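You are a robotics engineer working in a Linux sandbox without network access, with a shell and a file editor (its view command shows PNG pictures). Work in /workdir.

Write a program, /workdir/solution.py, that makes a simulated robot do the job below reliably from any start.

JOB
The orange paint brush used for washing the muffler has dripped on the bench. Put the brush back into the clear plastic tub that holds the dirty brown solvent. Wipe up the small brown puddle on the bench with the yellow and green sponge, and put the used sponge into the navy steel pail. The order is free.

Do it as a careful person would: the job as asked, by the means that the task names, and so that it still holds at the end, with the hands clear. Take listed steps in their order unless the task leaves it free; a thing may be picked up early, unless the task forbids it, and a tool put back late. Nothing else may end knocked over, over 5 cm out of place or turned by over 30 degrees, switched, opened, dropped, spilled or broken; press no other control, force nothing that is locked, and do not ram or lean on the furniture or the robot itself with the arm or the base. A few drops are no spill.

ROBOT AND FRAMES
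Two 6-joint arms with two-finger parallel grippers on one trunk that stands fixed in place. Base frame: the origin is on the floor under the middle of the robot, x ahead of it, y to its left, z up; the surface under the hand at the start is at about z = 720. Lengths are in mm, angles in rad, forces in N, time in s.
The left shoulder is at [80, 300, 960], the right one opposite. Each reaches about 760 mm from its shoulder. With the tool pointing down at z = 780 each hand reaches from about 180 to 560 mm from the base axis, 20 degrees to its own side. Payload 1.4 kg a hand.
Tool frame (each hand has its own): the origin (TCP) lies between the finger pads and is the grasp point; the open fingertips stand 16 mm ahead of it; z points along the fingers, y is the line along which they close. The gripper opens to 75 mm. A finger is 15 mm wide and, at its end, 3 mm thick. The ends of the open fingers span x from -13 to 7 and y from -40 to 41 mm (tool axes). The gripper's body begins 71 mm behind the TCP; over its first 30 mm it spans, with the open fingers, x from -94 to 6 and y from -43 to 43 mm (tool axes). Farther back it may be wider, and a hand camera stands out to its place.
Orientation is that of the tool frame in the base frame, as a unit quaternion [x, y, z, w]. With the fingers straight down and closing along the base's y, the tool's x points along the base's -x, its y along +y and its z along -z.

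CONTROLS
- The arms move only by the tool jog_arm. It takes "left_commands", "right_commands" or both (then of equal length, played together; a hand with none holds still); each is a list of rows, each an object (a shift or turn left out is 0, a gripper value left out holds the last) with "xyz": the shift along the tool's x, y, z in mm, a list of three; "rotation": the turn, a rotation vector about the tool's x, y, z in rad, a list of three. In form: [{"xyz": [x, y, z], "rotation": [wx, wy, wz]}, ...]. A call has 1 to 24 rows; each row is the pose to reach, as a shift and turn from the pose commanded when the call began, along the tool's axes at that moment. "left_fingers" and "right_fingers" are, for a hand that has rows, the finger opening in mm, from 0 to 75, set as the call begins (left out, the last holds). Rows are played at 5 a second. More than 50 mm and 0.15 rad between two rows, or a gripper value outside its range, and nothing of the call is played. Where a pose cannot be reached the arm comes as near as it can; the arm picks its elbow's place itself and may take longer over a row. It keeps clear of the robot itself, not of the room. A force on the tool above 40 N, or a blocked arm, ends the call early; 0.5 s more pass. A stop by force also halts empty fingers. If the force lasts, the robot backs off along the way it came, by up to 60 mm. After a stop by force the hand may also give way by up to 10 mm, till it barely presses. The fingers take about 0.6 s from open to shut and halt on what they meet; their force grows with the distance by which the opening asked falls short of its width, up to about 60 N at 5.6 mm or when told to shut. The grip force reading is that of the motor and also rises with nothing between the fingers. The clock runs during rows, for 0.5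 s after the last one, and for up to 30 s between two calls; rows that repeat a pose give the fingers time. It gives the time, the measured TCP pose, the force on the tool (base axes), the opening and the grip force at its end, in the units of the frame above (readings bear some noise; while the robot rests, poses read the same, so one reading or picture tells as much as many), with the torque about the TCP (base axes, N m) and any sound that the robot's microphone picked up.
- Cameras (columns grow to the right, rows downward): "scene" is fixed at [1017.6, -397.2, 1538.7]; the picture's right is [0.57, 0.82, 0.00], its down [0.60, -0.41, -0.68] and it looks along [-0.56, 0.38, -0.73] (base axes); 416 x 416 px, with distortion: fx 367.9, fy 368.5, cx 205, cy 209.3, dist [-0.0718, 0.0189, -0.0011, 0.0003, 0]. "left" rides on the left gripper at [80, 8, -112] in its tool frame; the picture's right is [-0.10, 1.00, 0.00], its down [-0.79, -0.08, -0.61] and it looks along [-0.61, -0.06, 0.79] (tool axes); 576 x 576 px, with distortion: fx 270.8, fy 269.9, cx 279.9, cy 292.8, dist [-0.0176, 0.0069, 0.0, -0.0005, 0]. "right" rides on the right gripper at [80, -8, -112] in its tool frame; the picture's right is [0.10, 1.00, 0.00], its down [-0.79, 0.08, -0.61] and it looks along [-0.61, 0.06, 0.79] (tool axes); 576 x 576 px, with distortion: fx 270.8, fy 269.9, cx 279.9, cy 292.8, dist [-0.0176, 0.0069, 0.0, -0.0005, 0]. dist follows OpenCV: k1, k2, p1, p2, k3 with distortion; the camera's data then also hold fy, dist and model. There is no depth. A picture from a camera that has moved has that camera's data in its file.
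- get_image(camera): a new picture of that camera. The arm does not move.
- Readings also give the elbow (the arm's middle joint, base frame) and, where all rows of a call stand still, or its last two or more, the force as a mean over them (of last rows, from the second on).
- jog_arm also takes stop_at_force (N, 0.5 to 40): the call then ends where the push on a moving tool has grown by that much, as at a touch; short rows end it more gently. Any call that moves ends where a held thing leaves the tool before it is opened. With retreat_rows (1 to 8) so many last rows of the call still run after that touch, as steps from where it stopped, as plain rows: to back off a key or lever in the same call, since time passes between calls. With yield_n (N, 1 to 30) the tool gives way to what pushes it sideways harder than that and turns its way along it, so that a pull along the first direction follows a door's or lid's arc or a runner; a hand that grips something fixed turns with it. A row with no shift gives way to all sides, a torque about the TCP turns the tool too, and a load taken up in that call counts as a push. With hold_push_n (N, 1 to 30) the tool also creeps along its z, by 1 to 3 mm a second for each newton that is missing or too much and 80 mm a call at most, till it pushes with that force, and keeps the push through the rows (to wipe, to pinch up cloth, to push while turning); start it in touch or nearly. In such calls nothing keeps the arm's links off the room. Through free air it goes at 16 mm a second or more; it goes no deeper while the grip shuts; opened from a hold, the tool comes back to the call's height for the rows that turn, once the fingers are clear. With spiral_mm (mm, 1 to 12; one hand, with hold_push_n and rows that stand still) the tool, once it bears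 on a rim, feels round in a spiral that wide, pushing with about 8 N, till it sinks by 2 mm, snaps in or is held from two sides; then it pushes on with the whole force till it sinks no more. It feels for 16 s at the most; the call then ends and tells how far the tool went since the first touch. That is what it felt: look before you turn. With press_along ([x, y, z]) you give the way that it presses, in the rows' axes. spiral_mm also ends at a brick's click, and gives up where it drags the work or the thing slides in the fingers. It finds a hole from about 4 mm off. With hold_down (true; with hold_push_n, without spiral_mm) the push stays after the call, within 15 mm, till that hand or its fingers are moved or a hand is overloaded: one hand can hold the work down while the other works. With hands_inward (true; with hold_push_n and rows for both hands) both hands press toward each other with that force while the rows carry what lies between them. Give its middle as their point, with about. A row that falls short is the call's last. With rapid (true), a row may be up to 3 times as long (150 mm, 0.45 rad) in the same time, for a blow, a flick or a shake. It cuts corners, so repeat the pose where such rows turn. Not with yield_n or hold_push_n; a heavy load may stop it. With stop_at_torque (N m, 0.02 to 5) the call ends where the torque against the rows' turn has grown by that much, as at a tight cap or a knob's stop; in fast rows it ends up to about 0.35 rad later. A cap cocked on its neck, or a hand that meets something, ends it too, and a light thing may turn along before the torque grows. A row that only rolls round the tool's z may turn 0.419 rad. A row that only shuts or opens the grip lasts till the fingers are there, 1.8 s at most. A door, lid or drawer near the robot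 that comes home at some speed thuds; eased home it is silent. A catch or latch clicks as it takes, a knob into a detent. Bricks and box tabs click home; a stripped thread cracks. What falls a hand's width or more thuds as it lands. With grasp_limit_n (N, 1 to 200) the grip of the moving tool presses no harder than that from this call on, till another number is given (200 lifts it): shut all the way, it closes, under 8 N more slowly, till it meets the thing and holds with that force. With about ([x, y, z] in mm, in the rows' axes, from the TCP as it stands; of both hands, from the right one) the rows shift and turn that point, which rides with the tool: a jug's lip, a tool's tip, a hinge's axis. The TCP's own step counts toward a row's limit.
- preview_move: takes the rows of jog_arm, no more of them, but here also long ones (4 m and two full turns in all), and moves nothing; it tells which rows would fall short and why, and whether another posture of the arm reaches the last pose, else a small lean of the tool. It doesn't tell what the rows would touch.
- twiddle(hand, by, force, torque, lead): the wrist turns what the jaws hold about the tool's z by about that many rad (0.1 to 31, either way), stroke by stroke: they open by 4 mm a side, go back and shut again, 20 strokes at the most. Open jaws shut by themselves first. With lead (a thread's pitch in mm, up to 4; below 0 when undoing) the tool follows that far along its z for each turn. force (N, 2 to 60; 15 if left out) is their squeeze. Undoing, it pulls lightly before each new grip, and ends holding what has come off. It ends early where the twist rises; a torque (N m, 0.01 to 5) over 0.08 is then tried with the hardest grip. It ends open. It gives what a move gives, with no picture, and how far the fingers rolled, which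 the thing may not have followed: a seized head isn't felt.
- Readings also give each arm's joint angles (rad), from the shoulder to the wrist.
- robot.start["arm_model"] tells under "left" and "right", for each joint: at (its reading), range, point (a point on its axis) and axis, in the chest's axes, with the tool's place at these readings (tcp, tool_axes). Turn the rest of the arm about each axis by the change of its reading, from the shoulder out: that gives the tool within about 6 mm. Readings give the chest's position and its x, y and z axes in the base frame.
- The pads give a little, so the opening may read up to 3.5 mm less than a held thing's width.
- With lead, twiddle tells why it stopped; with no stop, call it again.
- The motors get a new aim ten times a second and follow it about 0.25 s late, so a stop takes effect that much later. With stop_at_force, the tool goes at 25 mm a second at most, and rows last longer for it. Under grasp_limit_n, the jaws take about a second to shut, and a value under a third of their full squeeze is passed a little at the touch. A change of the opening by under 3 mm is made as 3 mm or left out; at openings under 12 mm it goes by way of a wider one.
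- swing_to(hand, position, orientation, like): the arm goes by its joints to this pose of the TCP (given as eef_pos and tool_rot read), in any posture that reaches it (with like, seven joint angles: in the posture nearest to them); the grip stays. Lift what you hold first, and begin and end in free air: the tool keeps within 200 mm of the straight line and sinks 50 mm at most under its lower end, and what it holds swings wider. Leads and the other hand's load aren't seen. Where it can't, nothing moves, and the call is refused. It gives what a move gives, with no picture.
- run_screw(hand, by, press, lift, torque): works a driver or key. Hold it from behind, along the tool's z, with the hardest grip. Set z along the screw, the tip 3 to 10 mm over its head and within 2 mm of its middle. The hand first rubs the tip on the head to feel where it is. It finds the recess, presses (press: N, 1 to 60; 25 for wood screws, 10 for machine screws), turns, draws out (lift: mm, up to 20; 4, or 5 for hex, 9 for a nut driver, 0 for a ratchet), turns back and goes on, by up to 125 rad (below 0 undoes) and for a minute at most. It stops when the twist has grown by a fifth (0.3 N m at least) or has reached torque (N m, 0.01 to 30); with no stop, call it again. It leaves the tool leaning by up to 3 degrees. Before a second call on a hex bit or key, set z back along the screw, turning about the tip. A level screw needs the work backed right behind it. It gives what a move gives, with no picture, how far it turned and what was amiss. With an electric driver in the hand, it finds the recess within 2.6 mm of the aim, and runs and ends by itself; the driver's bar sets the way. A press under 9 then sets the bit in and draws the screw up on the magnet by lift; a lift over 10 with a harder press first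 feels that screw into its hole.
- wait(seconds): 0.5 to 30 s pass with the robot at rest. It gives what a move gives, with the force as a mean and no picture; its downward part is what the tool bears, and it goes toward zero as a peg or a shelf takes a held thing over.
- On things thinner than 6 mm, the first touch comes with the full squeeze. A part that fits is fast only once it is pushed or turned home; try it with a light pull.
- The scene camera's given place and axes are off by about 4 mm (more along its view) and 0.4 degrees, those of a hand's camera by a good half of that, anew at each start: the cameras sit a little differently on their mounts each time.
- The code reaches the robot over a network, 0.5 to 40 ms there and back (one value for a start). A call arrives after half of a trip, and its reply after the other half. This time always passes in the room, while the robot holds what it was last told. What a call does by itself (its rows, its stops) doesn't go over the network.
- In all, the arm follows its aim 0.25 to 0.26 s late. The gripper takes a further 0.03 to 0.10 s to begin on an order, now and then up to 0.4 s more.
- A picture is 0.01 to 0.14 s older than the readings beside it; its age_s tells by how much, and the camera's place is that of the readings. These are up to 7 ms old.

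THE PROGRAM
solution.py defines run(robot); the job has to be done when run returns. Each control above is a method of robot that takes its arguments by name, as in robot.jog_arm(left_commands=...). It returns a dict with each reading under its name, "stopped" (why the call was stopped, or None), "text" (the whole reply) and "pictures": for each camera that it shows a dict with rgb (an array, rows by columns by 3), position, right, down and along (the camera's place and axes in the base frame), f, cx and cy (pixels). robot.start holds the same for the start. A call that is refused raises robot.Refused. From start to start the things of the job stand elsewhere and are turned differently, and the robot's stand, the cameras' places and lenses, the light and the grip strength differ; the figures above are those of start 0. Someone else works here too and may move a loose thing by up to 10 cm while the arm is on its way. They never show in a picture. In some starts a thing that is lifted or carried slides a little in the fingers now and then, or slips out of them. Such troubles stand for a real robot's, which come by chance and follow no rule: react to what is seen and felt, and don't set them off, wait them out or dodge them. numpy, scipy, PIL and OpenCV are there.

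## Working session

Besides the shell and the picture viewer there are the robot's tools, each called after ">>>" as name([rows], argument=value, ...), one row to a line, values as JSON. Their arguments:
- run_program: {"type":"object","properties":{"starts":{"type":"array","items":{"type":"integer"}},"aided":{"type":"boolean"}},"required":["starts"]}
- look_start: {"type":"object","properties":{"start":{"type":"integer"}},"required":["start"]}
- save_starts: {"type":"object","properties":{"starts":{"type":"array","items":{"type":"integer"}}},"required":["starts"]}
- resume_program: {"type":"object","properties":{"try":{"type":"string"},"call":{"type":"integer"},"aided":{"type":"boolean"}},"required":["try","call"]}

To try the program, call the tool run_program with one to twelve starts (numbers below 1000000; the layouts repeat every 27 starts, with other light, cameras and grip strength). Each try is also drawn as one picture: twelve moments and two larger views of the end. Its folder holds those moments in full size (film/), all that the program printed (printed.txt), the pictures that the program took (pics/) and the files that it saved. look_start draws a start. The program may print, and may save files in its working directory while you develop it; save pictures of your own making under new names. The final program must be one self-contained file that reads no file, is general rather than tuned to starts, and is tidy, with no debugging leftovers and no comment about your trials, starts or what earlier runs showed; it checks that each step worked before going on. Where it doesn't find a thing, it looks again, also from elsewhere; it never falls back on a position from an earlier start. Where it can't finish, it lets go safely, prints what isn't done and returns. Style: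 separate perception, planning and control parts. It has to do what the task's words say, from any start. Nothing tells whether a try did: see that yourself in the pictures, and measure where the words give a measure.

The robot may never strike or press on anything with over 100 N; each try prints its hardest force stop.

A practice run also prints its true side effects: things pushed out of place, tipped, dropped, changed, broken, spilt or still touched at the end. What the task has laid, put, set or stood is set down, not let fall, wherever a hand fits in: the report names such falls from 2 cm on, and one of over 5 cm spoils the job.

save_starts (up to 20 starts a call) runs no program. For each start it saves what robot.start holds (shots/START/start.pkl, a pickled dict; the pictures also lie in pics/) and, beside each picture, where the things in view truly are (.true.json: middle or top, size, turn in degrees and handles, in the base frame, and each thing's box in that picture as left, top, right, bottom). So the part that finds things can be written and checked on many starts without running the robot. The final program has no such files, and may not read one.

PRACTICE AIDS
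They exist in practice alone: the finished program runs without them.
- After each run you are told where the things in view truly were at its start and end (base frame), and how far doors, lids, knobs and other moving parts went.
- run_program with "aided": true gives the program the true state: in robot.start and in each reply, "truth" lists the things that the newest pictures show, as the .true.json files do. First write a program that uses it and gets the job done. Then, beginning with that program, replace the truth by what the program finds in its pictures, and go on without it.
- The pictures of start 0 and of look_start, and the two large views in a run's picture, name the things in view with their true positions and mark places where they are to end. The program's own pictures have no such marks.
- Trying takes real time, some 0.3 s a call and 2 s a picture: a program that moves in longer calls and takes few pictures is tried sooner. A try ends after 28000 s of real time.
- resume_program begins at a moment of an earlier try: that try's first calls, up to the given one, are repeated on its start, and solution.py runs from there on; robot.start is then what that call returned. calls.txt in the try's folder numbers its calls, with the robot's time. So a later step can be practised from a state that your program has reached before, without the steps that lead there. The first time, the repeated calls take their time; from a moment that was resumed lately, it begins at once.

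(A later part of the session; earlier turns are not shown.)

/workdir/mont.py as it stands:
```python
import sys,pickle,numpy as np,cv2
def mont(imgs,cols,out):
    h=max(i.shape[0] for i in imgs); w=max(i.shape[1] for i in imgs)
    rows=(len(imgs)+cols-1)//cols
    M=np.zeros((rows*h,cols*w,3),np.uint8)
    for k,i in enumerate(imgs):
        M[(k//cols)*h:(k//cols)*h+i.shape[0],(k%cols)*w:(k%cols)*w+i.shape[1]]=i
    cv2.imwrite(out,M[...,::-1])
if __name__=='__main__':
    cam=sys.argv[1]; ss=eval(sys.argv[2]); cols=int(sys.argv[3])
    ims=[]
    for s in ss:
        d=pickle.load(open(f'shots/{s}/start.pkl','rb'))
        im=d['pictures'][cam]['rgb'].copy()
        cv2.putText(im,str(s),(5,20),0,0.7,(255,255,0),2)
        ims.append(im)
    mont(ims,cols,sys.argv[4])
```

```bash
cd /workdir; cat src/h_job.py; cat dev/fake.py; cat dev/dbg.py
```

```text
# ======================================================================================
# The job
# ======================================================================================

class Job:
    """The steps of the job. Each does what is needed next, and returns True once it has seen that it is done."""

    TURNS = 16
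    WIPING_PASSES = 5

    def __init__(self, robot):
        self.robot, self.worker = robot, Worker(robot)
        self.scene, self.lookout = self.worker.scene, self.worker.lookout
        self.survey_left = [(hand, tool) for part in (slice(3), slice(3, None))
                            for hand in HANDS for tool in list(survey_poses(hand))[part]]
        self.unwiped, self.passes, self.fresh_grasp = None, 0, False
        self.most_fall = GENTLE_FALL

    def attempt(self, step):
        """Repeats a step till it is done. Returns None then, or else what stood in its way."""
        trouble = "it could not be confirmed"
        for _ in range(self.TURNS):
            try:
                if step():
                    return None
            except Impasse as impasse:
                return str(impasse)
            except (Setback, self.robot.Refused) as setback:
                trouble = str(setback)
                for arm in self.worker.arms.values():
                    with contextlib.suppress(Setback, self.robot.Refused):
                        self.worker.recover(arm)
        return trouble

    def survey(self):
        """Looks the bench over from several sides, till the things and the puddle have been found."""
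        scene = self.scene
        while self.survey_left:
            self.worker.view_from(*self.survey_left.pop(0))
            if len(self.survey_left) <= 6:
                self.lookout.review()
                scene.bench = BenchOutline(self.worker.calibration)
                scene.puddle = find_puddle(self.lookout.views, list(scene.things.values()), scene.bench)
                if scene.puddle is not None and not scene.lost:
                    break
        self.unwiped = scene.puddle
        return True

    def set_aside(self, arm, serves=None, others=()):
        """Lays the held thing on the bench, if possible at a place for which serves(thing) holds."""
        model = arm.held.model
        tool = None
        if serves is not None:
            tool = plan_resting(arm.hand, arm.held, self.scene, lambda frame: serves(Sighting(model, frame)), others)
        if tool is None:
            tool = plan_resting(arm.hand, arm.held, self.scene, lambda frame: True)
        if tool is None:
            raise Setback(f"there is no free place for the {model.name}")
        self.worker.lay(arm, tool)

    def return_brush(self):
        """Takes the brush and leans it in the tub; where the grasp does not serve, by way of the bench."""
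        worker, scene = self.worker, self.scene
        tub = worker.search("tub")
        hand = nearer_hand(tub.place)
        if worker.holder("brush") is None:
            if "brush" in scene.away:
                return self.check_brush(hand)
            if brush_in_tub(worker.search("brush"), tub):
                scene.away.add("brush")
                return True
            worker.take("brush", lambda: brush_grasp(hand, scene))
        arm = worker.holder("brush")
        if plan_tub(arm.hand, arm.held, scene) is None:
            self.set_aside(arm, lambda brush: cost_of(brush_for_tub(hand, brush, scene)) <= 3.0)
        else:
            worker.lean_brush(arm)
        return False

    def check_brush(self, hand):
        """Looks from two sides whether the brush lies in the tub."""
        worker, scene = self.worker, self.scene
        views = list(worker.views_of(hand, scene.things["tub"].place + UP * 30.0, (0.7, -0.7)))
        brush = find_anyhow("brush", views, [scene.things["brush"].frame]) if views else None
        if brush is None:
            worker.expect(scene.things["brush"])
            return False
        scene.things["brush"] = brush
        if not brush_in_tub(brush, scene.things["tub"]):
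            scene.away.discard("brush")
        return "brush" in scene.away

    def wipe_puddle(self):
        """Wipes and looks in turn till no stain shows, with a new grasp where the old one does not reach."""
        worker, scene = self.worker, self.scene
        if scene.puddle is None:
            raise Impasse("no puddle has been found")
        arm = worker.holder("sponge")
        if self.unwiped is None:
            self.unwiped = self.check_puddle(arm)
        if len(self.unwiped) == 0:
            return True
        if self.passes >= self.WIPING_PASSES:
            raise Impasse("a stain remains")
        if arm is None:
            self.fetch_sponge()
            return False
        plan = WipingPlan(arm.hand, arm.held, scene, self.unwiped)
        if plan.share > (0.0 if self.fresh_grasp else 0.6):
            self.unwiped, self.passes, self.fresh_grasp = None, self.passes + 1, False
            worker.wipe(arm, plan)
        else:
            self.passes += self.fresh_grasp
            self.set_aside(arm)
        return False

    def fetch_sponge(self):
        """Takes the sponge for wiping, or first draws it nearer if it is hard to grasp."""
        worker, scene = self.worker, self.scene
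        sponge = worker.search("sponge")
        if sponge_hardness(sponge, scene) > HARD_GRASP and plan_drag(sponge, scene) is not None:
            worker.drag_sponge()
        else:
            worker.take("sponge", lambda: sponge_for_wiping(scene.things["sponge"], scene, self.unwiped))
            self.fresh_grasp = True

    def check_puddle(self, arm):
        """Points all over what is left of the puddle; all of it if its place cannot be seen."""
        puddle = self.scene.puddle
        middle, views = np.append(puddle.mean(axis=0), BENCH), []
        hand = nearer_hand(middle) if arm is None else arm.hand
        for view in self.worker.views_of(hand, middle, (0.6, -0.6, 0.0, 1.2)):
            views.append(view)
            remains = puddle_remains(views, list(self.scene.things.values()), puddle) if len(views) > 1 else None
            if remains is not None:
                return remains
        return puddle

    def scene_for_sponge(self):
        """The scene with the pail where a hand can reach down to its floor."""
        pail = self.worker.search("pail")
        hand = nearer_hand(pail.place)
        if np.linalg.norm((pail.place - arm_base(hand))[:2]) < 520.0:
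            return self.scene
        place = first(pail_places(hand, self.scene))
        return self.scene if place is None else self.scene.imagine(pail.model, pose(place))

    def bin_sponge(self):
        """Sets the sponge down in the pail, which is first drawn nearer if it stands too far out."""
        worker, scene = self.worker, self.scene
        hand = nearer_hand(worker.search("pail").place)
        arm = worker.holder("sponge")
        if arm is None and "sponge" in scene.away | scene.lost and self.check_sponge(hand):
            return True
        if arm is not None and cost_of(plan_lowering(arm.hand, arm.held, scene)) <= self.most_fall:
            worker.lower_sponge(arm)
            return False
        ready = self.scene_for_sponge()
        if arm is not None:
            self.set_aside(arm, lambda sponge: sponge_for_pail(hand, sponge, ready, GENTLE_FALL) is not None,
                           [Drum(ready.things["pail"].frame)])
        elif ready is not scene:
            worker.search("sponge")
            worker.move_pail(ready.things["pail"].place)
        else:
            worker.take("sponge", lambda: sponge_for_pail(hand, scene.things["sponge"], scene, GENTLE_FALL)
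                        or sponge_for_pail(hand, scene.things["sponge"], scene, MOST_FALL))
            self.most_fall = MOST_FALL
        return False

    def check_sponge(self, hand):
        """Looks whether the sponge lies in the pail."""
        scene = self.scene
        views = self.worker.views_of(hand, scene.things["pail"].place + UP * 60.0, (0.0, 0.8))
        if any(sponge_in_pail(view, scene.things["pail"]) for view in views):
            scene.things.pop("sponge", None)
            scene.away.add("sponge")
            return True
        if "sponge" in scene.away:
            self.worker.expect(Sighting(MODELS["sponge"][0], scene.things["pail"].frame))
        return False

    def restore_pail(self):
        home = self.scene.pail_home
        if home is None or np.linalg.norm(self.worker.search("pail").place - home) < 20.0:
            return True
        self.worker.move_pail(home)
        return False

    def clear_hands(self):
        for arm in self.worker.arms.values():
            if arm.held is not None:
                self.set_aside(arm)
        for hand in HANDS:
            self.worker.park(hand)
        return True


def run(robot):
    job = Job(robot)
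    for step, undone in ((job.survey, "the bench has not been looked over"),
                         (job.return_brush, "the brush is not in the tub"),
                         (job.wipe_puddle, "the puddle is not wiped up"),
                         (job.bin_sponge, "the sponge is not in the pail"),
                         (job.restore_pail, "the pail is not back in its place"),
                         (job.clear_hands, "the hands are not clear")):
        trouble = job.attempt(step)
        if trouble is not None:
            print(f"Not done: {undone} ({trouble}).")
# offline stand-in world for the job logic: python3 dev/fake.py FIRST LAST [-v]
import sys,os; sys.path.insert(0,'/workdir/dev')
_a=sys.argv[:]; exec(open('/workdir/dev/scenes.py').read()); exec(load('fgh'))
VERB='-v' in _a
class W: pass
def log(*a):
    W.log.append(' '.join(map(str,a)))
    if VERB: print(*a,flush=True)
class Robot:
    class Refused(Exception): pass
    def __init__(s):
        s.start={}
        for h in HANDS: s.start.update({h+'_eef_pos':[397.4,300*SIDE[h],884.5],h+'_tool_rot':[0,1,0,0],h+'_width':75.})
def gap(n,frame):
    m=MODELS[n][0]; S=Scene(); S.things={k:t for k,t in W.things.items() if k!=n}
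    if n=='pail': b=np.c_[Pail.RING*PAIL_RADIUS+UP*15,np.zeros(60)]
    else: b=box_balls(-m.size/2*(1,1,0),m.size/2*(1,1,0)+(0,0,1),15)
    b=moved(frame,b); return clearance(b,S.obstacles()[1:]),W.bench.margin(b).min(),np.min(np.linalg.norm(b[:,None,:2]-W.puddle0[::20],axis=2))
def disturb(n):
    t=W.things[n]
    for _ in range(200):
        f=shifted(t.frame,heading(W.rng.uniform(0,7))*W.rng.uniform(50,100))@pose(axes=turn('z',W.rng.normal(0,.05))); g=gap(n,f)
        if g[0]>15 and g[1]>5 and g[2]>10 and f[0,3]<max(t.place[0]+15,{'pail':780,'sponge':690,'tub':560,'brush':560}[n]):
            log('MOVED',n,t.place[:2],f[:2,3]); W.things[n]=Sighting(t.model,f); W.home[n]=f[:3,3]; return
def play(A,poses,**o):
    for i,t in enumerate(poses):
        j,b=solve_joints(A.hand,t); W.spare=min(W.spare,-b)
        if b>0 or np.any(j<JOINT_LOW) or np.any(j>JOINT_HIGH):
            who=[f.name for f in traceback.extract_stack()[-6:-1]]; W.limits.add(who[-3]+'>'+who[-2]+' %.0f'%max(b,np.degrees(max((JOINT_LOW-j).max(),(j-JOINT_HIGH).max()))))
    A.command=poses[-1]; r=dict(A.reading); r[A.hand+'_eef_pos']=poses[-1][:3,3]; r[A.hand+'_tool_rot']=Rotation.from_matrix(poses[-1][:3,:3]).as_quat()
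    w=o.get(A.hand+'_fingers')
    if w is not None:
        if w==0 and A.held is not None: w=A.width
        elif w==0:
            for n,x in (('sponge',35.),('brush',15.)):
                if n in W.things and np.linalg.norm(W.things[n].place-poses[-1][:3,3])<60: w=x
        r[A.hand+'_width']=w
    A.reading=r; W.calls+=1
import traceback
Arm.play=play
class FakeView:
    def __init__(s,c): s.camera=c; s.found={}
class FakeLookout:
    def __init__(s,scene,arms): s.scene,s.arms,s.views=scene,arms,[]
    def look(s,c):
        v=FakeView(c); W.pics+=1
        if W.pending and W.pending[0]==W.doing and W.rng.random()<.6: disturb(W.pending[0]); W.pending=None
        for n,t in W.things.items():
            if n not in s.scene.away and t.on_bench:
                f=Sighting(t.model,t.frame@twist(np.r_[W.rng.normal(0,1,2),0,0,0,W.rng.normal(0,.01)]),error=2.)
                if s.scene.note(f): v.found[n]=f
        return v
    def sights(s,n,h): return n in s.look(h).found
    def drift(s,h): return np.r_[W.rng.normal(0,2.5,2),0]
    def review(s): pass
def winit(s,robot):
    s.calibration=Calibration({}); s.arms={h:Arm(robot,h,s.calibration) for h in HANDS}; s.scene=Scene(); s.lookout=FakeLookout(s.scene,s.arms); s.lookout.look('scene')
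Worker.__init__=winit
BenchOutline.__init__=lambda s,c:setattr(s,'sides',W.bench.sides)
find_puddle=lambda *a:W.puddle0
puddle_remains=lambda *a:W.puddle if len(W.puddle)>12 else W.puddle[:0]
find_anyhow=lambda n,v,st=():W.things.get(n)
sponge_in_pail=lambda v,p:W.binned
def wrapm(name,after=None):
    f=getattr(Worker,name)
    def g(s,*a):
        log('>>',name,*[x for x in a if isinstance(x,str)]); W.skill=name; W.count[name]=W.count.get(name,0)+1
        try: r=f(s,*a)
        except Setback as e: log('   Setback',e); W.sb.append(str(e)); raise
        if after: after(s,r,*a)
        return r
    setattr(Worker,name,g)
def after_take(s,arm,name,plan):
    W.things.pop(name); f=arm.held.frame; lean=np.degrees(np.arcsin(f[2,0]))
    tilt=np.radians(W.rng.uniform(-1,5) if name=='brush' and lean>3 else W.rng.normal(0,1.5))
    arm.held=Sighting(arm.held.model,twist(np.r_[W.rng.normal(0,2.5),0,W.rng.normal(0,1.5),0,tilt,0])@f)
    log('   held',arm.hand,arm.held.frame[:3,3],'%.0f'%lean,'spare %.0f'%-solve_joints(arm.hand,arm.aim)[1])
def after_wipe(s,r,arm,plan): W.puddle=plan.left; log('   share %.2f'%plan.share,len(plan.left))
def after_lean(s,r,arm): W.things['brush']=s.scene.things['brush']
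def after_lower(s,r,arm): W.binned=True
wrapm('take',after_take); wrapm('wipe',after_wipe); wrapm('lean_brush',after_lean); wrapm('lower_sponge',after_lower)
for n in ('lay','drag_sponge','move_pail'): wrapm(n)
_ci=Worker.close_in
def ci(s,name,plan):
    W.doing=name
    try:
        r=_ci(s,name,plan); log('   at',name,r[0].hand,s.scene.things[name].place[:2],'cost %.1f'%r[1].cost)
        if W.skill=='lower_sponge': W.fall=r[1].cost
        return r
    finally: W.doing=None
Worker.close_in=ci
_ex=Worker.expect
def ex(s,t):
    _ex(s,t); n=t.model.name; sd,sa={'lay':(3,.03),'drag_sponge':(8,.1),'move_pail':(6,.02)}.get(W.skill,(3,.03))
    for _ in range(30):
        f=s.scene.things[n].frame@twist(np.r_[W.rng.normal(0,sd,2),0,0,0,W.rng.normal(0,sa)])
        if gap(n,f)[0]>0: break
    W.things[n]=Sighting(t.model,f); log('   now',n,f[:2,3],'%.0f'%np.degrees(yaw_of(f)))
Worker.expect=ex
_print=print
for seed in range(int(_a[1]),int(_a[2])+1):
    S=scene_of(108+seed%27); W.rng=np.random.default_rng(seed); W.log=[]; W.bench=S.bench; W.puddle=W.puddle0=S.puddle
    off=np.r_[W.rng.normal(0,5,2),0]; W.puddle=W.puddle0=S.puddle+off[:2]
    W.things={n:Sighting(t.model,shifted(t.frame,off)) for n,t in S.things.items()}; W.home={'pail':W.things['pail'].place}
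    W.calls=W.pics=0; W.binned=False; W.doing=W.skill=None; W.count={}; W.sb=[]; W.spare=99; W.limits=set(); W.fall=-1
    kind=[None,'sponge','tub','pail','brush'][seed//27%5]; W.pending=kind and [kind]; t0=time.time(); out=[]
    print=lambda *a,**k:(out.append(a[0]) if a and str(a[0]).startswith('Not done') else _print(*a,**k))
    try: run(Robot())
    except Exception: out.append('CRASH '+traceback.format_exc()[-400:])
    print=_print
    mv=[l for l in W.log if l.startswith('MOVED')]
    print(seed,'L%d'%(seed%27),'FAIL' if out else 'ok',' '.join('%s%d'%(k[:4],v) for k,v in W.count.items()),'fall %.0f'%W.fall,'pail off %.0f'%np.linalg.norm(W.things['pail'].place-W.home['pail']),'%.0fs'%(time.time()-t0),*mv,sorted(set(W.sb)) or '',W.limits or '',*out,flush=True)


import pickle,traceback,time as _time
np.set_printoptions(precision=1,suppress=True,linewidth=250)
def say(*a):
    with open('log.txt','a') as f: print(*a,file=f)
_T={'t':0,'pics':0,'calls':0,'truth':{}}
def _conv(t):
    n=t['name']
    for k in ('sponge','brush','tub','pail'):
        if k in n: return k
_play=Arm.play
def play(A,poses,**o):
    t0=_time.time()
    try: _play(A,poses,**o)
    finally:
        r=A.reading;h=A.hand; _T['t']=r.get('time',0)
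        who=[f.name for f in traceback.extract_stack()[-5:-1]]
        say('   ',h[0],'t%.1f'%r.get('time',0),'>'.join(who),'n%d'%len(poses),'R%.1f'%(_time.time()-t0),'pos',A.pose[:3,3],'err',A.pose[:3,3]-A.aim[:3,3],'F',r[h+'_wrist_force'],'w',r[h+'_width'],'g',r[h+'_grip_force'],(r['stopped'] or '')[:150],[l for l in r['text'].split('\n') if not l.startswith(('time:','left_','right_','chest','stopped','truth')) and 'joints allow' not in l] or '')
Arm.play=play
class _Robot:
    def __init__(s,r): s.r=r
    def __getattr__(s,k): return getattr(s.r,k)
    def get_image(s,camera):
        t0=_time.time(); r=s.r.get_image(camera=camera); _T['pics']+=1; _T['gi']=_time.time()-t0
        _T['truth']={_conv(t):t for t in r.get('truth',[]) if _conv(t)}
        return r
def _d(s): return '%s y%.0f a%.2f s%.2f e%.1f'%(s.place,np.degrees(yaw_of(s.frame)),s.agree,s.seen,s.error)
_look=Lookout.look
def look(L,camera):
    t0=_time.time(); v=_look(L,camera); T=_T['truth']; A=L.arms.get(camera)
    say('  LOOK',_T['pics'],camera,'R%.1f/%.1f'%(_T['gi'],_time.time()-t0),' | '.join(n+' '+_d(s)+(' d%s'%(s.place[:2]-T[n]['centre'][:2]) if n in T else '') for n,s in v.found.items()))
    if A is not None and A.held is not None:
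        n=A.held.model.name; f=A.held.frame
        say('      held',n,f[:3,3],'pitch %.1f'%np.degrees(np.arcsin(f[2,0])),'load',A.load.place,'truth',{k:x for k,x in T.get(n,{}).items() if k in('centre','yaw','tilt','size')})
    v.truth=T
    return v
Lookout.look=look
def _trace(C,names):
    for n in names:
        def w(f,n=n):
            def g(*a,**k):
                say('>>',n,*[x for x in a[1:] if isinstance(x,str)],'t%.0f'%_T['t'])
                try: r=f(*a,**k)
                except Exception as e:
                    say('<<',n,'EXC',type(e).__name__,e)
                    if C is Job: _T.setdefault('sb',[]).append(str(e)[:70])
                    raise
                if C is Job: say('<<',n,r)
                return r
            return g
        setattr(C,n,w(getattr(C,n)))
_trace(Job,['survey','return_brush','wipe_puddle','bin_sponge','restore_pail','clear_hands'])
_trace(Worker,['take','lay','drag_sponge','wipe','lean_brush','move_pail','lower_sponge'])
def _res(name,fmt):
    f=globals()[name]
    def g(*a,**k):
        r=f(*a,**k); say('  =',name,fmt(r,*a)); return r
    globals()[name]=g
_res('find_anyhow',lambda r,*a:r and (_d(r),'pitch %.0f'%np.degrees(np.arcsin(r.frame[2,0])),_T['truth'].get(a[0])))
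_res('puddle_remains',lambda r,*a:None if r is None else len(r))
_res('find_puddle',lambda r,*a:None if r is None else (len(r),r.mean(0),np.ptp(r,axis=0)))
_res('sponge_in_pail',lambda r,*a:r)
_wp=WipingPlan.__init__
def _wi(P,*a):
    _wp(P,*a)
    if traceback.extract_stack()[-2].name=="wipe_puddle": say("  = wiping",len(a[3]),"share %.2f"%P.share,[round(np.linalg.norm((m.tool-m.path[0])[:3,3])) for m in P.strokes])
WipingPlan.__init__=_wi
_ci=Worker.close_in
def close_in(W,name,plan):
    def p():
        t=_time.time(); m=plan(); say('  plan',name,m and (m.hand,m.tool[:3,3],'lean %.0f'%np.degrees(np.arccos(min(1,-m.tool[2,2]))),'cost %.1f'%m.cost),'%.1fs'%(_time.time()-t)); return m
    r=_ci(W,name,p); say('  = drift',W.lookout.drift(r[0].hand)[:2]); return r
Worker.close_in=close_in
_run=run
def run(robot):
    t=_time.time(); J=[]; _init=Job.__init__
    def init(s,r): J.append(s); _init(s,r)
    Job.__init__=init
    try: _run(_Robot(robot))
    finally:
        print('t%.0f real%.0f pics%d'%(_T['t'],_time.time()-t,_T['pics']),_T.get('sb',''))
        V=J[0].lookout.views
        pickle.dump([dict(camera=v.camera,pose=v.pose,given=v.given,lens=v.lens,distortion=v.distortion,focal=v.focal,joints=v.joints,open=np.packbits(v.open),truth=getattr(v,'truth',{}),found={n:s.frame for n,s in v.found.items()}) for v in V],open('views.pkl','wb'))
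```

```bash
cd /workdir; kill -- -$(cat /tmp/bash_jobs.1000/43ed4d5a097d/pid); cp -r src dev/src_031; ./build.sh a-h dev/dbg.py; python3 -c "import ast;ast.parse(open('solution.py').read())"; wc solution.py; cat dev/sum.sh; cat build.sh
```

```text
  2275  11811 105779 solution.py
for d in /workdir/runs/$1*/; do echo "== $d"; grep -E '^>>|EXC|^  =|plan ' $d/log.txt | grep -vE '^>> (return_brush|wipe_puddle|bin_sponge|restore_pail)|<< (return_brush|wipe_puddle|bin_sponge|restore_pail)' | sed 's/array//g; s/, {.name.*//; s/  */ /g; s/[()'"'"']//g; s/ [0-9.]*s$//' | tr '\n' ';' | cut -c1-${2:-2500}; echo; done
#!/bin/bash
cd /workdir; cat $(ls src/*.py | grep -E "src/[$1]_") "${@:2}" > solution.py
```

>>> run_program(starts=[5404,5410,5414,5421,5423,5401,5405])

```text
start 5404: the program ran to its end; ended at 351 s after 196 calls; force stops 0; side effects: none; picture: runs/031_start5404/film.png
truly, at the start (base frame, mm): orange paint brush middle [463.0, -213.0, 726.0], turned 127.0 degrees; clear plastic tub middle [511.0, 185.0, 749.0], turned 110.0 degrees; sponge middle [685.0, 56.0, 736.0]; navy steel pail middle [785.0, -157.0, 795.0], turned 175.0 degrees; chrome heat shield middle [775.0, 235.0, 728.0], turned -76.0 degrees
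truly, at the end (base frame, mm): orange paint brush middle [493.0, 178.0, 760.0], turned 19.0 degrees; clear plastic tub middle [511.0, 185.0, 749.0], turned 110.0 degrees; sponge middle [752.0, -180.0, 740.0]; navy steel pail middle [773.0, -172.0, 795.0], turned -180.0 degrees
t351 real893 pics54

start 5410: the program ran to its end; ended at 415 s after 246 calls; force stops 0; side effects: none; picture: runs/031_start5410/film.png
truly, at the start (base frame, mm): orange paint brush middle [471.0, -209.0, 726.0], turned -19.0 degrees; clear plastic tub middle [487.0, 195.0, 749.0], turned 14.0 degrees; sponge middle [669.0, 197.0, 736.0]; navy steel pail middle [740.0, -135.0, 795.0], turned 163.0 degrees; chrome heat shield middle [775.0, 235.0, 728.0], turned -76.0 degrees
truly, at the end (base frame, mm): orange paint brush middle [485.0, 215.0, 760.0], turned -74.0 degrees; clear plastic tub middle [486.0, 195.0, 749.0], turned 14.0 degrees; sponge middle [716.0, -134.0, 740.0]; navy steel pail middle [732.0, -132.0, 795.0], turned 160.0 degrees
t414 real1166 pics69

start 5414: the program ran to its end; ended at 313 s after 201 calls; force stops 0; side effects: none; picture: runs/031_start5414/film.png
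truly, at the start (base frame, mm): orange paint brush middle [411.0, -120.0, 726.0], turned 163.0 degrees; clear plastic tub middle [535.0, 270.0, 749.0], turned -99.0 degrees; sponge middle [635.0, 114.0, 736.0]; navy steel pail middle [661.0, -108.0, 795.0], turned 76.0 degrees; chrome heat shield middle [725.0, 285.0, 728.0], turned -76.0 degrees; exhaust paint lid middle [725.0, 155.0, 722.0], turned -90.0 degrees
truly, at the end (base frame, mm): orange paint brush middle [513.0, 274.0, 761.0], turned -10.0 degrees; clear plastic tub middle [535.0, 270.0, 749.0], turned -99.0 degrees; sponge middle [630.0, -95.0, 740.0]; navy steel pail middle [655.0, -105.0, 795.0], turned 73.0 degrees
t313 real862 pics61

start 5421: the program ran to its end; ended at 448 s after 266 calls; force stops 0; side effects: none; picture: runs/031_start5421/film.png
truly, at the start (base frame, mm): orange paint brush middle [489.0, -264.0, 726.0], turned -137.0 degrees; clear plastic tub middle [514.0, 218.0, 749.0], turned 71.0 degrees; sponge middle [625.0, 4.0, 736.0]; navy steel pail middle [716.0, -202.0, 795.0], turned -129.0 degrees; chrome heat shield middle [725.0, 185.0, 728.0], turned -76.0 degrees; exhaust paint lid middle [725.0, 55.0, 722.0], turned -90.0 degrees
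truly, at the end (base frame, mm): orange paint brush middle [493.0, 225.0, 761.0], turned -19.0 degrees; clear plastic tub middle [514.0, 218.0, 749.0], turned 71.0 degrees; sponge middle [697.0, -203.0, 740.0]; navy steel pail middle [714.0, -195.0, 795.0], turned -116.0 degrees
t448 real1168 pics70 ['the left arm stopped: stopped in row 7 (left hand): the held thing lef', 'the left arm stopped: stopped in row 7 (left hand): the held thing lef', 'the left arm stopped: stopped in row 7 (left hand): the held thing lef']

start 5423: the program ran to its end; ended at 382 s after 219 calls; force stops 0; side effects: none; picture: runs/031_start5423/film.png
truly, at the start (base frame, mm): orange paint brush middle [471.0, -197.0, 726.0], turned 57.0 degrees; clear plastic tub middle [482.0, 211.0, 749.0], turned -65.0 degrees; sponge middle [679.0, 8.0, 736.0]; navy steel pail middle [766.0, -256.0, 795.0], turned -80.0 degrees; chrome heat shield middle [775.0, 185.0, 728.0], turned -76.0 degrees
truly, at the end (base frame, mm): orange paint brush middle [463.0, 200.0, 761.0], turned 26.0 degrees; clear plastic tub middle [482.0, 211.0, 749.0], turned -65.0 degrees; sponge middle [737.0, -259.0, 740.0]; navy steel pail middle [756.0, -254.0, 795.0], turned -75.0 degrees
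t382 real931 pics59 ['the right arm stopped: stopped in row 7 (right hand): the held thing l', 'the left arm stopped: stopped in row 7 (left hand): the held thing lef']

start 5401: the program ran to its end; ended at 378 s after 288 calls; force stops 0; side effects: none; picture: runs/031_start5401/film.png
truly, at the start (base frame, mm): orange paint brush middle [363.0, -188.0, 726.0], turned 158.0 degrees; clear plastic tub middle [406.0, 250.0, 749.0], turned -82.0 degrees; sponge middle [578.0, 42.0, 736.0]; navy steel pail middle [609.0, -158.0, 795.0], turned 126.0 degrees; chrome heat shield middle [675.0, 235.0, 728.0], turned -76.0 degrees; exhaust paint lid middle [675.0, 105.0, 722.0], turned -90.0 degrees; steel parts tray middle [810.0, 245.0, 734.0], turned -88.0 degrees
truly, at the end (base frame, mm): orange paint brush middle [384.0, 247.0, 761.0], turned 7.0 degrees; clear plastic tub middle [406.0, 250.0, 749.0], turned -82.0 degrees; sponge middle [581.0, -152.0, 740.0]; navy steel pail middle [606.0, -154.0, 795.0], turned 132.0 degrees; chrome heat shield middle [675.0, 235.0, 728.0], turned -76.0 degrees
t378 real1022 pics102 ['the left arm stopped: stopped in row 6 (left hand): the held thing lef']

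start 5405: the program ran to its end; ended at 293 s after 196 calls; force stops 0; side effects: none; picture: runs/031_start5405/film.png
truly, at the start (base frame, mm): orange paint brush middle [425.0, -291.0, 726.0], turned 167.0 degrees; clear plastic tub middle [389.0, 253.0, 749.0], turned 134.0 degrees; sponge middle [612.0, 57.0, 736.0]; navy steel pail middle [642.0, -186.0, 795.0], turned -98.0 degrees; chrome heat shield middle [725.0, 235.0, 728.0], turned -76.0 degrees; exhaust paint lid middle [725.0, 105.0, 722.0], turned -90.0 degrees
truly, at the end (base frame, mm): orange paint brush middle [373.0, 242.0, 760.0], turned 45.0 degrees; clear plastic tub middle [389.0, 253.0, 749.0], turned 134.0 degrees; sponge middle [628.0, -194.0, 740.0]; navy steel pail middle [642.0, -189.0, 795.0], turned -90.0 degrees
t293 real755 pics61
```

```bash
cd /workdir; dev/sum.sh 031 3500; cat pn.py
```

```text
== /workdir/runs/031_start5401/
>> survey t0; = find_puddle 1787, [421.1, 36.2], [ 90., 104.];>> take brush t24; plan brush right, [ 357.9, -188.1, 736.7], lean 5, cost 0.5; plan brush right, [ 379.4, -253.3, 737. ], lean 0, cost 0.0; = drift [-0.6 -0.8];>> lay t53;>> take brush t72; plan brush left, [336.4, 15.7, 736.7], lean 5, cost 0.5; = drift [-0.8 -1.5];>> lean_brush t94; plan tub left, [358.6, 245.3, 778.1], lean 15, cost 0.0;<< lean_brush EXC Setback the left arm stopped: stopped in row 6 left hand: the held thing left the tool; the commanded pose is now the measured one;>> take brush t101; plan brush left, [324.6, 52.6, 736.7], lean 5, cost 0.5; = drift [-0.8 -0. ];>> lean_brush t113; plan tub left, [357.4, 246.9, 777.7], lean 15, cost 0.0; = drift [-2. 1.7]; = find_anyhow [369.1 251.7 763.8] y8 a0.88 s1.00 e2.7, pitch -18, None;>> take sponge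 t134; plan sponge left, [562.2, 37. , 748.9], lean 8, cost 2.8; plan sponge left, [567. , 47.9, 747.1], lean 20, cost 2.0; = drift [-0.3 0.9]; = wiping 1787 share 1.00 [96, 64, 64];>> wipe t155; = puddle_remains 0;>> lay t248;>> move_pail t270; plan pail right, [ 537.8, -171.2, 855.2], lean 25, cost 0.0; = drift [0.2 0.9];>> take sponge t294; plan sponge right, [343.7, -26. , 751. ], lean 0, cost 0.0; = drift [-1. 0.];>> lower_sponge t312; plan pail right, [ 496.1, -135.6, 928.2], lean 7, cost 6.7; = drift [0.2 1.7]; = sponge_in_pail True;>> move_pail t353; plan pail right, [ 406.9, -197.3, 803. ], lean 50, cost 0.0; = drift [-0.2 0.2];>> clear_hands t372;

== /workdir/runs/031_start5404/
>> survey t0; = find_puddle 1724, [534. , 42.1], [ 88., 100.];>> take brush t24; plan brush right, [ 479.6, -218.2, 737. ], lean 0, cost 0.0; = drift [0.3 1.9];>> lay t41;>> take brush t60; plan brush left, [456.4, -41.7, 735. ], lean 20, cost 2.0; = drift [-1.4 -2. ];>> lean_brush t79; plan tub left, [476.1, 179. , 778.1], lean 5, cost 0.0; = drift [-0.8 2.5]; = find_anyhow [492.9 189. 763. ] y20 a0.91 s1.00 e2.8, pitch -19, None;>> drag_sponge t101; plan sponge left, [685. , 67. , 753.9], lean 50, cost 0.0; = drift [0.4 0.3];>> take sponge t139; plan sponge left, [570.2, 86.9, 744.2], lean 25, cost 2.5; = drift [-0.3 1.6]; = wiping 1724 share 1.00 [88, 72];>> wipe t155; = puddle_remains 0;>> lay t201;>> move_pail t220; plan pail right, [ 745.3, -156.9, 859.4], lean 60, cost 0.0; plan pail right, [ 760.5, -148.7, 858. ], lean 65, cost 0.0; = drift [-1.4 -0.3];>> move_pail t250; plan pail right, [ 505.9, -205. , 855.2], lean 25, cost 0.0; = drift [-0.2 0. ];>> take sponge t267; plan sponge right, [450.8, 23.5, 751. ], lean 0, cost 0.0; = drift [0.9 1.9];>> lower_sponge t286; plan pail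 right, [ 504.9, -207.3, 924.6], lean 9, cost 6.9; = drift [ 1.7 -1.3]; = sponge_in_pail True;>> move_pail t323; plan pail right, [ 426.1, -224.9, 803. ], lean 50, cost 0.0; = drift [-1.9 -1.7];>> clear_hands t347;

== /workdir/runs/031_start5405/
>> survey t0; = find_puddle 1613, [492.3, 23.4], [88., 96.];>> take brush t24; plan brush right, [ 436.6, -302.7, 737. ], lean 0, cost 0.0; plan brush right, [ 421.9, -357.6, 737. ], lean 0, cost 0.0; = drift [-0.4 -1.8];>> lay t46;>> take brush t64; plan brush left, [401.9, -12.3, 736.7], lean 5, cost 0.5; = drift [-0.8 -1.8];>> lean_brush t84; plan tub left, [379.3, 220.6, 778.6], lean 15, cost 0.0; = drift [-0.2 0.6]; = find_anyhow [391.1 232. 762.3] y44 a0.90 s1.00 e3.0, pitch -19, None;>> take sponge t108; plan sponge left, [615.1, 48.8, 741.3], lean 40, cost 4.0; = drift [ 1.6 -1.1]; = wiping 1613 share 1.00 [96, 80];>> wipe t124; = puddle_remains 0;>> lay t172;>> move_pail t190; plan pail right, [ 586.5, -217.9, 855.2], lean 25, cost 0.0; = drift [0.4 0.9];>> take sponge t214; plan sponge right, [402.8, -60.8, 751. ], lean 0, cost 0.0; = drift [-1. 0.9];>> lower_sponge t232; plan pail right, [ 500.8, -230.3, 924. ], lean 9, cost 7.7; = drift [-0. -1.6]; = sponge_in_pail True;>> move_pail t268; plan pail right, [ 418.1, -245.9, 803. ], lean 50, cost 0.0; = drift [ 0.1 -0.9];>> clear_hands t288;

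== /workdir/runs/031_start5410/
>> survey t0; = find_puddle 1739, [533.9, 34.7], [ 90., 100.];>> take brush t24; plan brush right, [ 458.5, -204.3, 737. ], lean 0, cost 0.0; = drift [-1.3 0.6];>> lay t40;>> take brush t54; plan brush left, [456.8, -41.3, 735.7], lean 15, cost 1.5; = drift [ 0.8 -0.4];>> lean_brush t73; plan tub left, [479.6, 229.4, 779.8], lean 5, cost 0.0; = drift [0.9 0.6]; = find_anyhow [489.4 213.9 763. ] y-74 a0.99 s1.00 e3.1, pitch -20, None;>> drag_sponge t96; plan sponge left, [672.4, 193.5, 757.2], lean 40, cost 0.0; = drift [1.5 0.6];>> take sponge t134; plan sponge left, [622.6, 235.7, 749. ], lean 19, cost 5.5; = drift [-0.5 -1.3]; = wiping 1739 share 1.00 [88, 64, 32];>> wipe t155; = puddle_remains 25; = wiping 25 share 0.00 [];>> lay t217;>> take sponge t236; plan sponge left, [439.2, -19. , 744.2], lean 25, cost 2.5; = drift [0.5 0.2]; = wiping 25 share 1.00 [64];>> wipe t252; = puddle_remains 0;>> lay t278;>> move_pail t297; plan pail right, [ 694.3, -146.7, 850. ], lean 50, cost 0.0; = drift [-0.8 -0.9];>> take sponge t326; plan sponge right, [423.6, -24.8, 751. ], lean 0, cost 0.0; = drift [-2.9 -0. ];>> lower_sponge t346; plan pail right, [ 500.4, -191.1, 923.8], lean 9, cost 7.9; = drift [ 0.5 -1.5]; = sponge_in_pail True;>> move_pail t385; plan pail right, [ 418. , -210.3, 803. ], lean 50, cost 0.0; = drift [-1.9 -0.5];>> clear_hands t409;

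== /workdir/runs/031_start5414/
>> survey t0; = find_puddle 1780, [489.7, 80. ], [ 90., 104.];>> take brush t24; plan brush right, [ 423.4, -126.4, 737. ], lean 0, cost 0.0; = drift [-0.4 -0.1];>> lay t39;>> take brush t55; plan brush left, [401.1, 16.8, 735. ], lean 20, cost 2.0; = drift [-0.2 -1.6];>> lean_brush t74; plan tub left, [502.4, 267.7, 781.7], lean 10, cost 0.0; = drift [1.5 1.1]; = find_anyhow [524.8 265.3 764. ] y-11 a0.86 s1.00 e2.4, pitch -18, None;>> drag_sponge t98; plan sponge left, [645.4, 103.3, 758.8], lean 35, cost 0.0; = drift [ 0.6 -0.3];>> take sponge t122; plan sponge left, [539.6, 143.2, 747. ], lean 0, cost 0.0; = drift [ 0.5 -0.9]; = wiping 1780 share 1.00 [96, 96];>> wipe t137; = puddle_remains 0;>> lay t181;>> move_pail t200; plan pail right, [ 607.5, -136.2, 854.4], lean 30, cost 0.0; = drift [-0.2 -1.1];>> take sponge t226; plan sponge right, [402.1, -23.8, 751.3], lean 10, cost 1.0; = drift [-1.4 0.7];>> lower_sponge t245; plan pail right, [ 485.4, -125.8, 921.6], lean 7, cost 8.6; = drift [-0.1 0.7]; = sponge_in_pail True;>> move_pail t288; plan pail right, [ 398., -191., 803.], lean 50, cost 0.0; = drift [-1.4 0.1];>> clear_hands t308;

== /workdir/runs/031_start5421/
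>> survey t0; = find_puddle 1599, [478. , -19.3], [86., 98.];>> take brush t24; plan brush right, [ 488.7, -266.3, 736.7], lean 5, cost 0.5; = drift [-0.5 -0.3];>> lay t42;>> take brush t56; plan brush left, [381.1, 17.4, 735. ], lean 20, cost 2.0; = drift [ 0.6 -0.2];<< take EXC Setback the left arm stopped: stopped in row 7 left hand: the held thing left the tool; the commanded pose is now the measured one;>> take brush t84; plan brush left, [374.3, 21.3, 735. ], lean 20, cost 2.0; = drift [0.4 0.2];<< take EXC Setback the left arm stopped: stopped in row 7 left hand: the held thing left the tool; the commanded pose is now the measured one;>> take brush t106; plan brush left, [366.2, 27.5, 735. ], lean 20, cost 2.0; = drift [1.2 1.5];<< take EXC Setback the left arm stopped: stopped in row 7 left hand: the held thing left the tool; the commanded pose is now the measured one;>> take brush t125; plan brush left, [359.5, 35.8, 735. ], lean 20, cost 2.0; = drift [1.2 1.4];>> lean_brush t138; plan tub left, [477.1, 227.1, 779.7], lean 0, cost 0.0; = drift [0.3 1.3]; = find_anyhow [491.6 218.7 763.2] y-20 a0.94 s1.00 e2.5, pitch -19, None;>> drag_sponge t160; plan sponge left, [618.7, -6.8, 757.2], lean 40, cost 0.0; = drift [1.8 0.6];>> take sponge t188; plan sponge left, [522.4, 51.2, 747.2], lean 5, cost 0.5; = drift [-0.2 -2.4]; = wiping 1599 share 0.99 [64, 56, 48, 40, 32];>> wipe t206; = puddle_remains 0;>> lay t320;>> move_pail t339; plan pail right, [ 647.8, -218.8, 853.4], lean 35, cost 0.0; = drift [1.1 0.1];>> take sponge t366; plan sponge right, [379. , -21.9, 751. ], lean 0, cost 0.0; = drift [-0. -0.5];>> lower_sponge t385; plan pail right, [ 516.5, -233.1, 923.6], lean 9, cost 8.2; = drift [ 0.5 -2. ]; = sponge_in_pail True;>> move_pail t421; plan pail right,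 [ 433.6, -242.1, 803. ], lean 50, cost 0.0; = drift [-1.5 -0.3];>> clear_hands t442;

== /workdir/runs/031_start5423/
>> survey t0; = find_puddle 1578, [527.5, -16.3], [86., 96.];>> take brush t24; plan brush right, [ 462. , -210.7, 737. ], lean 0, cost 0.0; = drift [1.3 0.6];<< take EXC Setback the right arm stopped: stopped in row 7 right hand: the held thing left the tool; the commanded pose is now the measured one;>> take brush t44; plan brush right, [ 449.5, -214.2, 737. ], lean 0, cost 0.0; = drift [0.5 1. ];>> lay t56;>> take brush t69; plan brush left, [435. , -50.1, 736.7], lean 5, cost 0.5; = drift [ 0.6 -0.6];<< take EXC Setback the left arm stopped: stopped in row 7 left hand: the held thing left the tool; the commanded pose is now the measured one;>> take brush t98; plan brush left, [421.2, -48.8, 736.2], lean 10, cost 1.0; = drift [1.3 0.4];>> lean_brush t116; plan tub left, [442.9, 193.2, 780.8], lean 11, cost 0.0; = drift [-0.6 1.7]; = find_anyhow [458.9 198.9 761.7] y26 a0.87 s1.00 e3.0, pitch -20, None;>> drag_sponge t137; plan sponge left, [666.4, 11.6, 753.9], lean 50, cost 0.0; = drift [ 0.6 -0.7];>> take sponge t179; plan sponge left, [566.6, 65.5, 746.7], lean 21, cost 4.0; = drift [-0.1 2.1]; = wiping 1578 share 1.00 [80, 64, 64];>> wipe t196; = puddle_remains 0;>> lay t252;>> move_pail t272; plan pail right, [ 714.1, -253.9, 850. ], lean 50, cost 0.0; = drift [ 0.8 -0.1];>> take sponge t300; plan sponge right, [438. , -25.6, 751. ], lean 0, cost 0.0; = drift [0.7 1.6];>> lower_sponge t318; plan pail right, [ 517.8, -266.2, 923.6], lean 9, cost 7.9; = drift [ 0.6 -1.5]; = sponge_in_pail True;>> move_pail t353; plan pail right, [ 435. , -271.1, 803. ], lean 50, cost 0.0; = drift [-1.1 -1.2];>> clear_hands t376;

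import sys,glob,cv2,numpy as np
from mont import mont
# pn.py SIZE run:look,look ...   (look numbers as in log.txt; f<k> = film frame)
S=int(sys.argv[1]); ims=[]
for a in sys.argv[2:]:
    run,ks=a.split(':'); d=glob.glob(f'runs/{run.replace("_","_start")}')[0]
    fs=sorted(glob.glob(d+'/pics/*.png'),key=lambda f:int(f.split('/')[-1].split('_')[0]))[2:]; fl=sorted(glob.glob(d+'/film/*'))
    for k in ks.split(','):
        f=fl[int(k[1:])] if k[0]=='f' else fs[int(k)]
        im=cv2.resize(cv2.imread(f)[...,::-1],(S,S),interpolation=cv2.INTER_AREA); im=(255*(im/255.)**.7).astype(np.uint8).copy(); cv2.putText(im,run[4:]+' '+k+' '+f.split('/')[-1][:-4],(4,14),0,.5,(255,255,0),1); ims.append(im)
mont(ims,min(len(ims),1600//S),'v/a.png')
```

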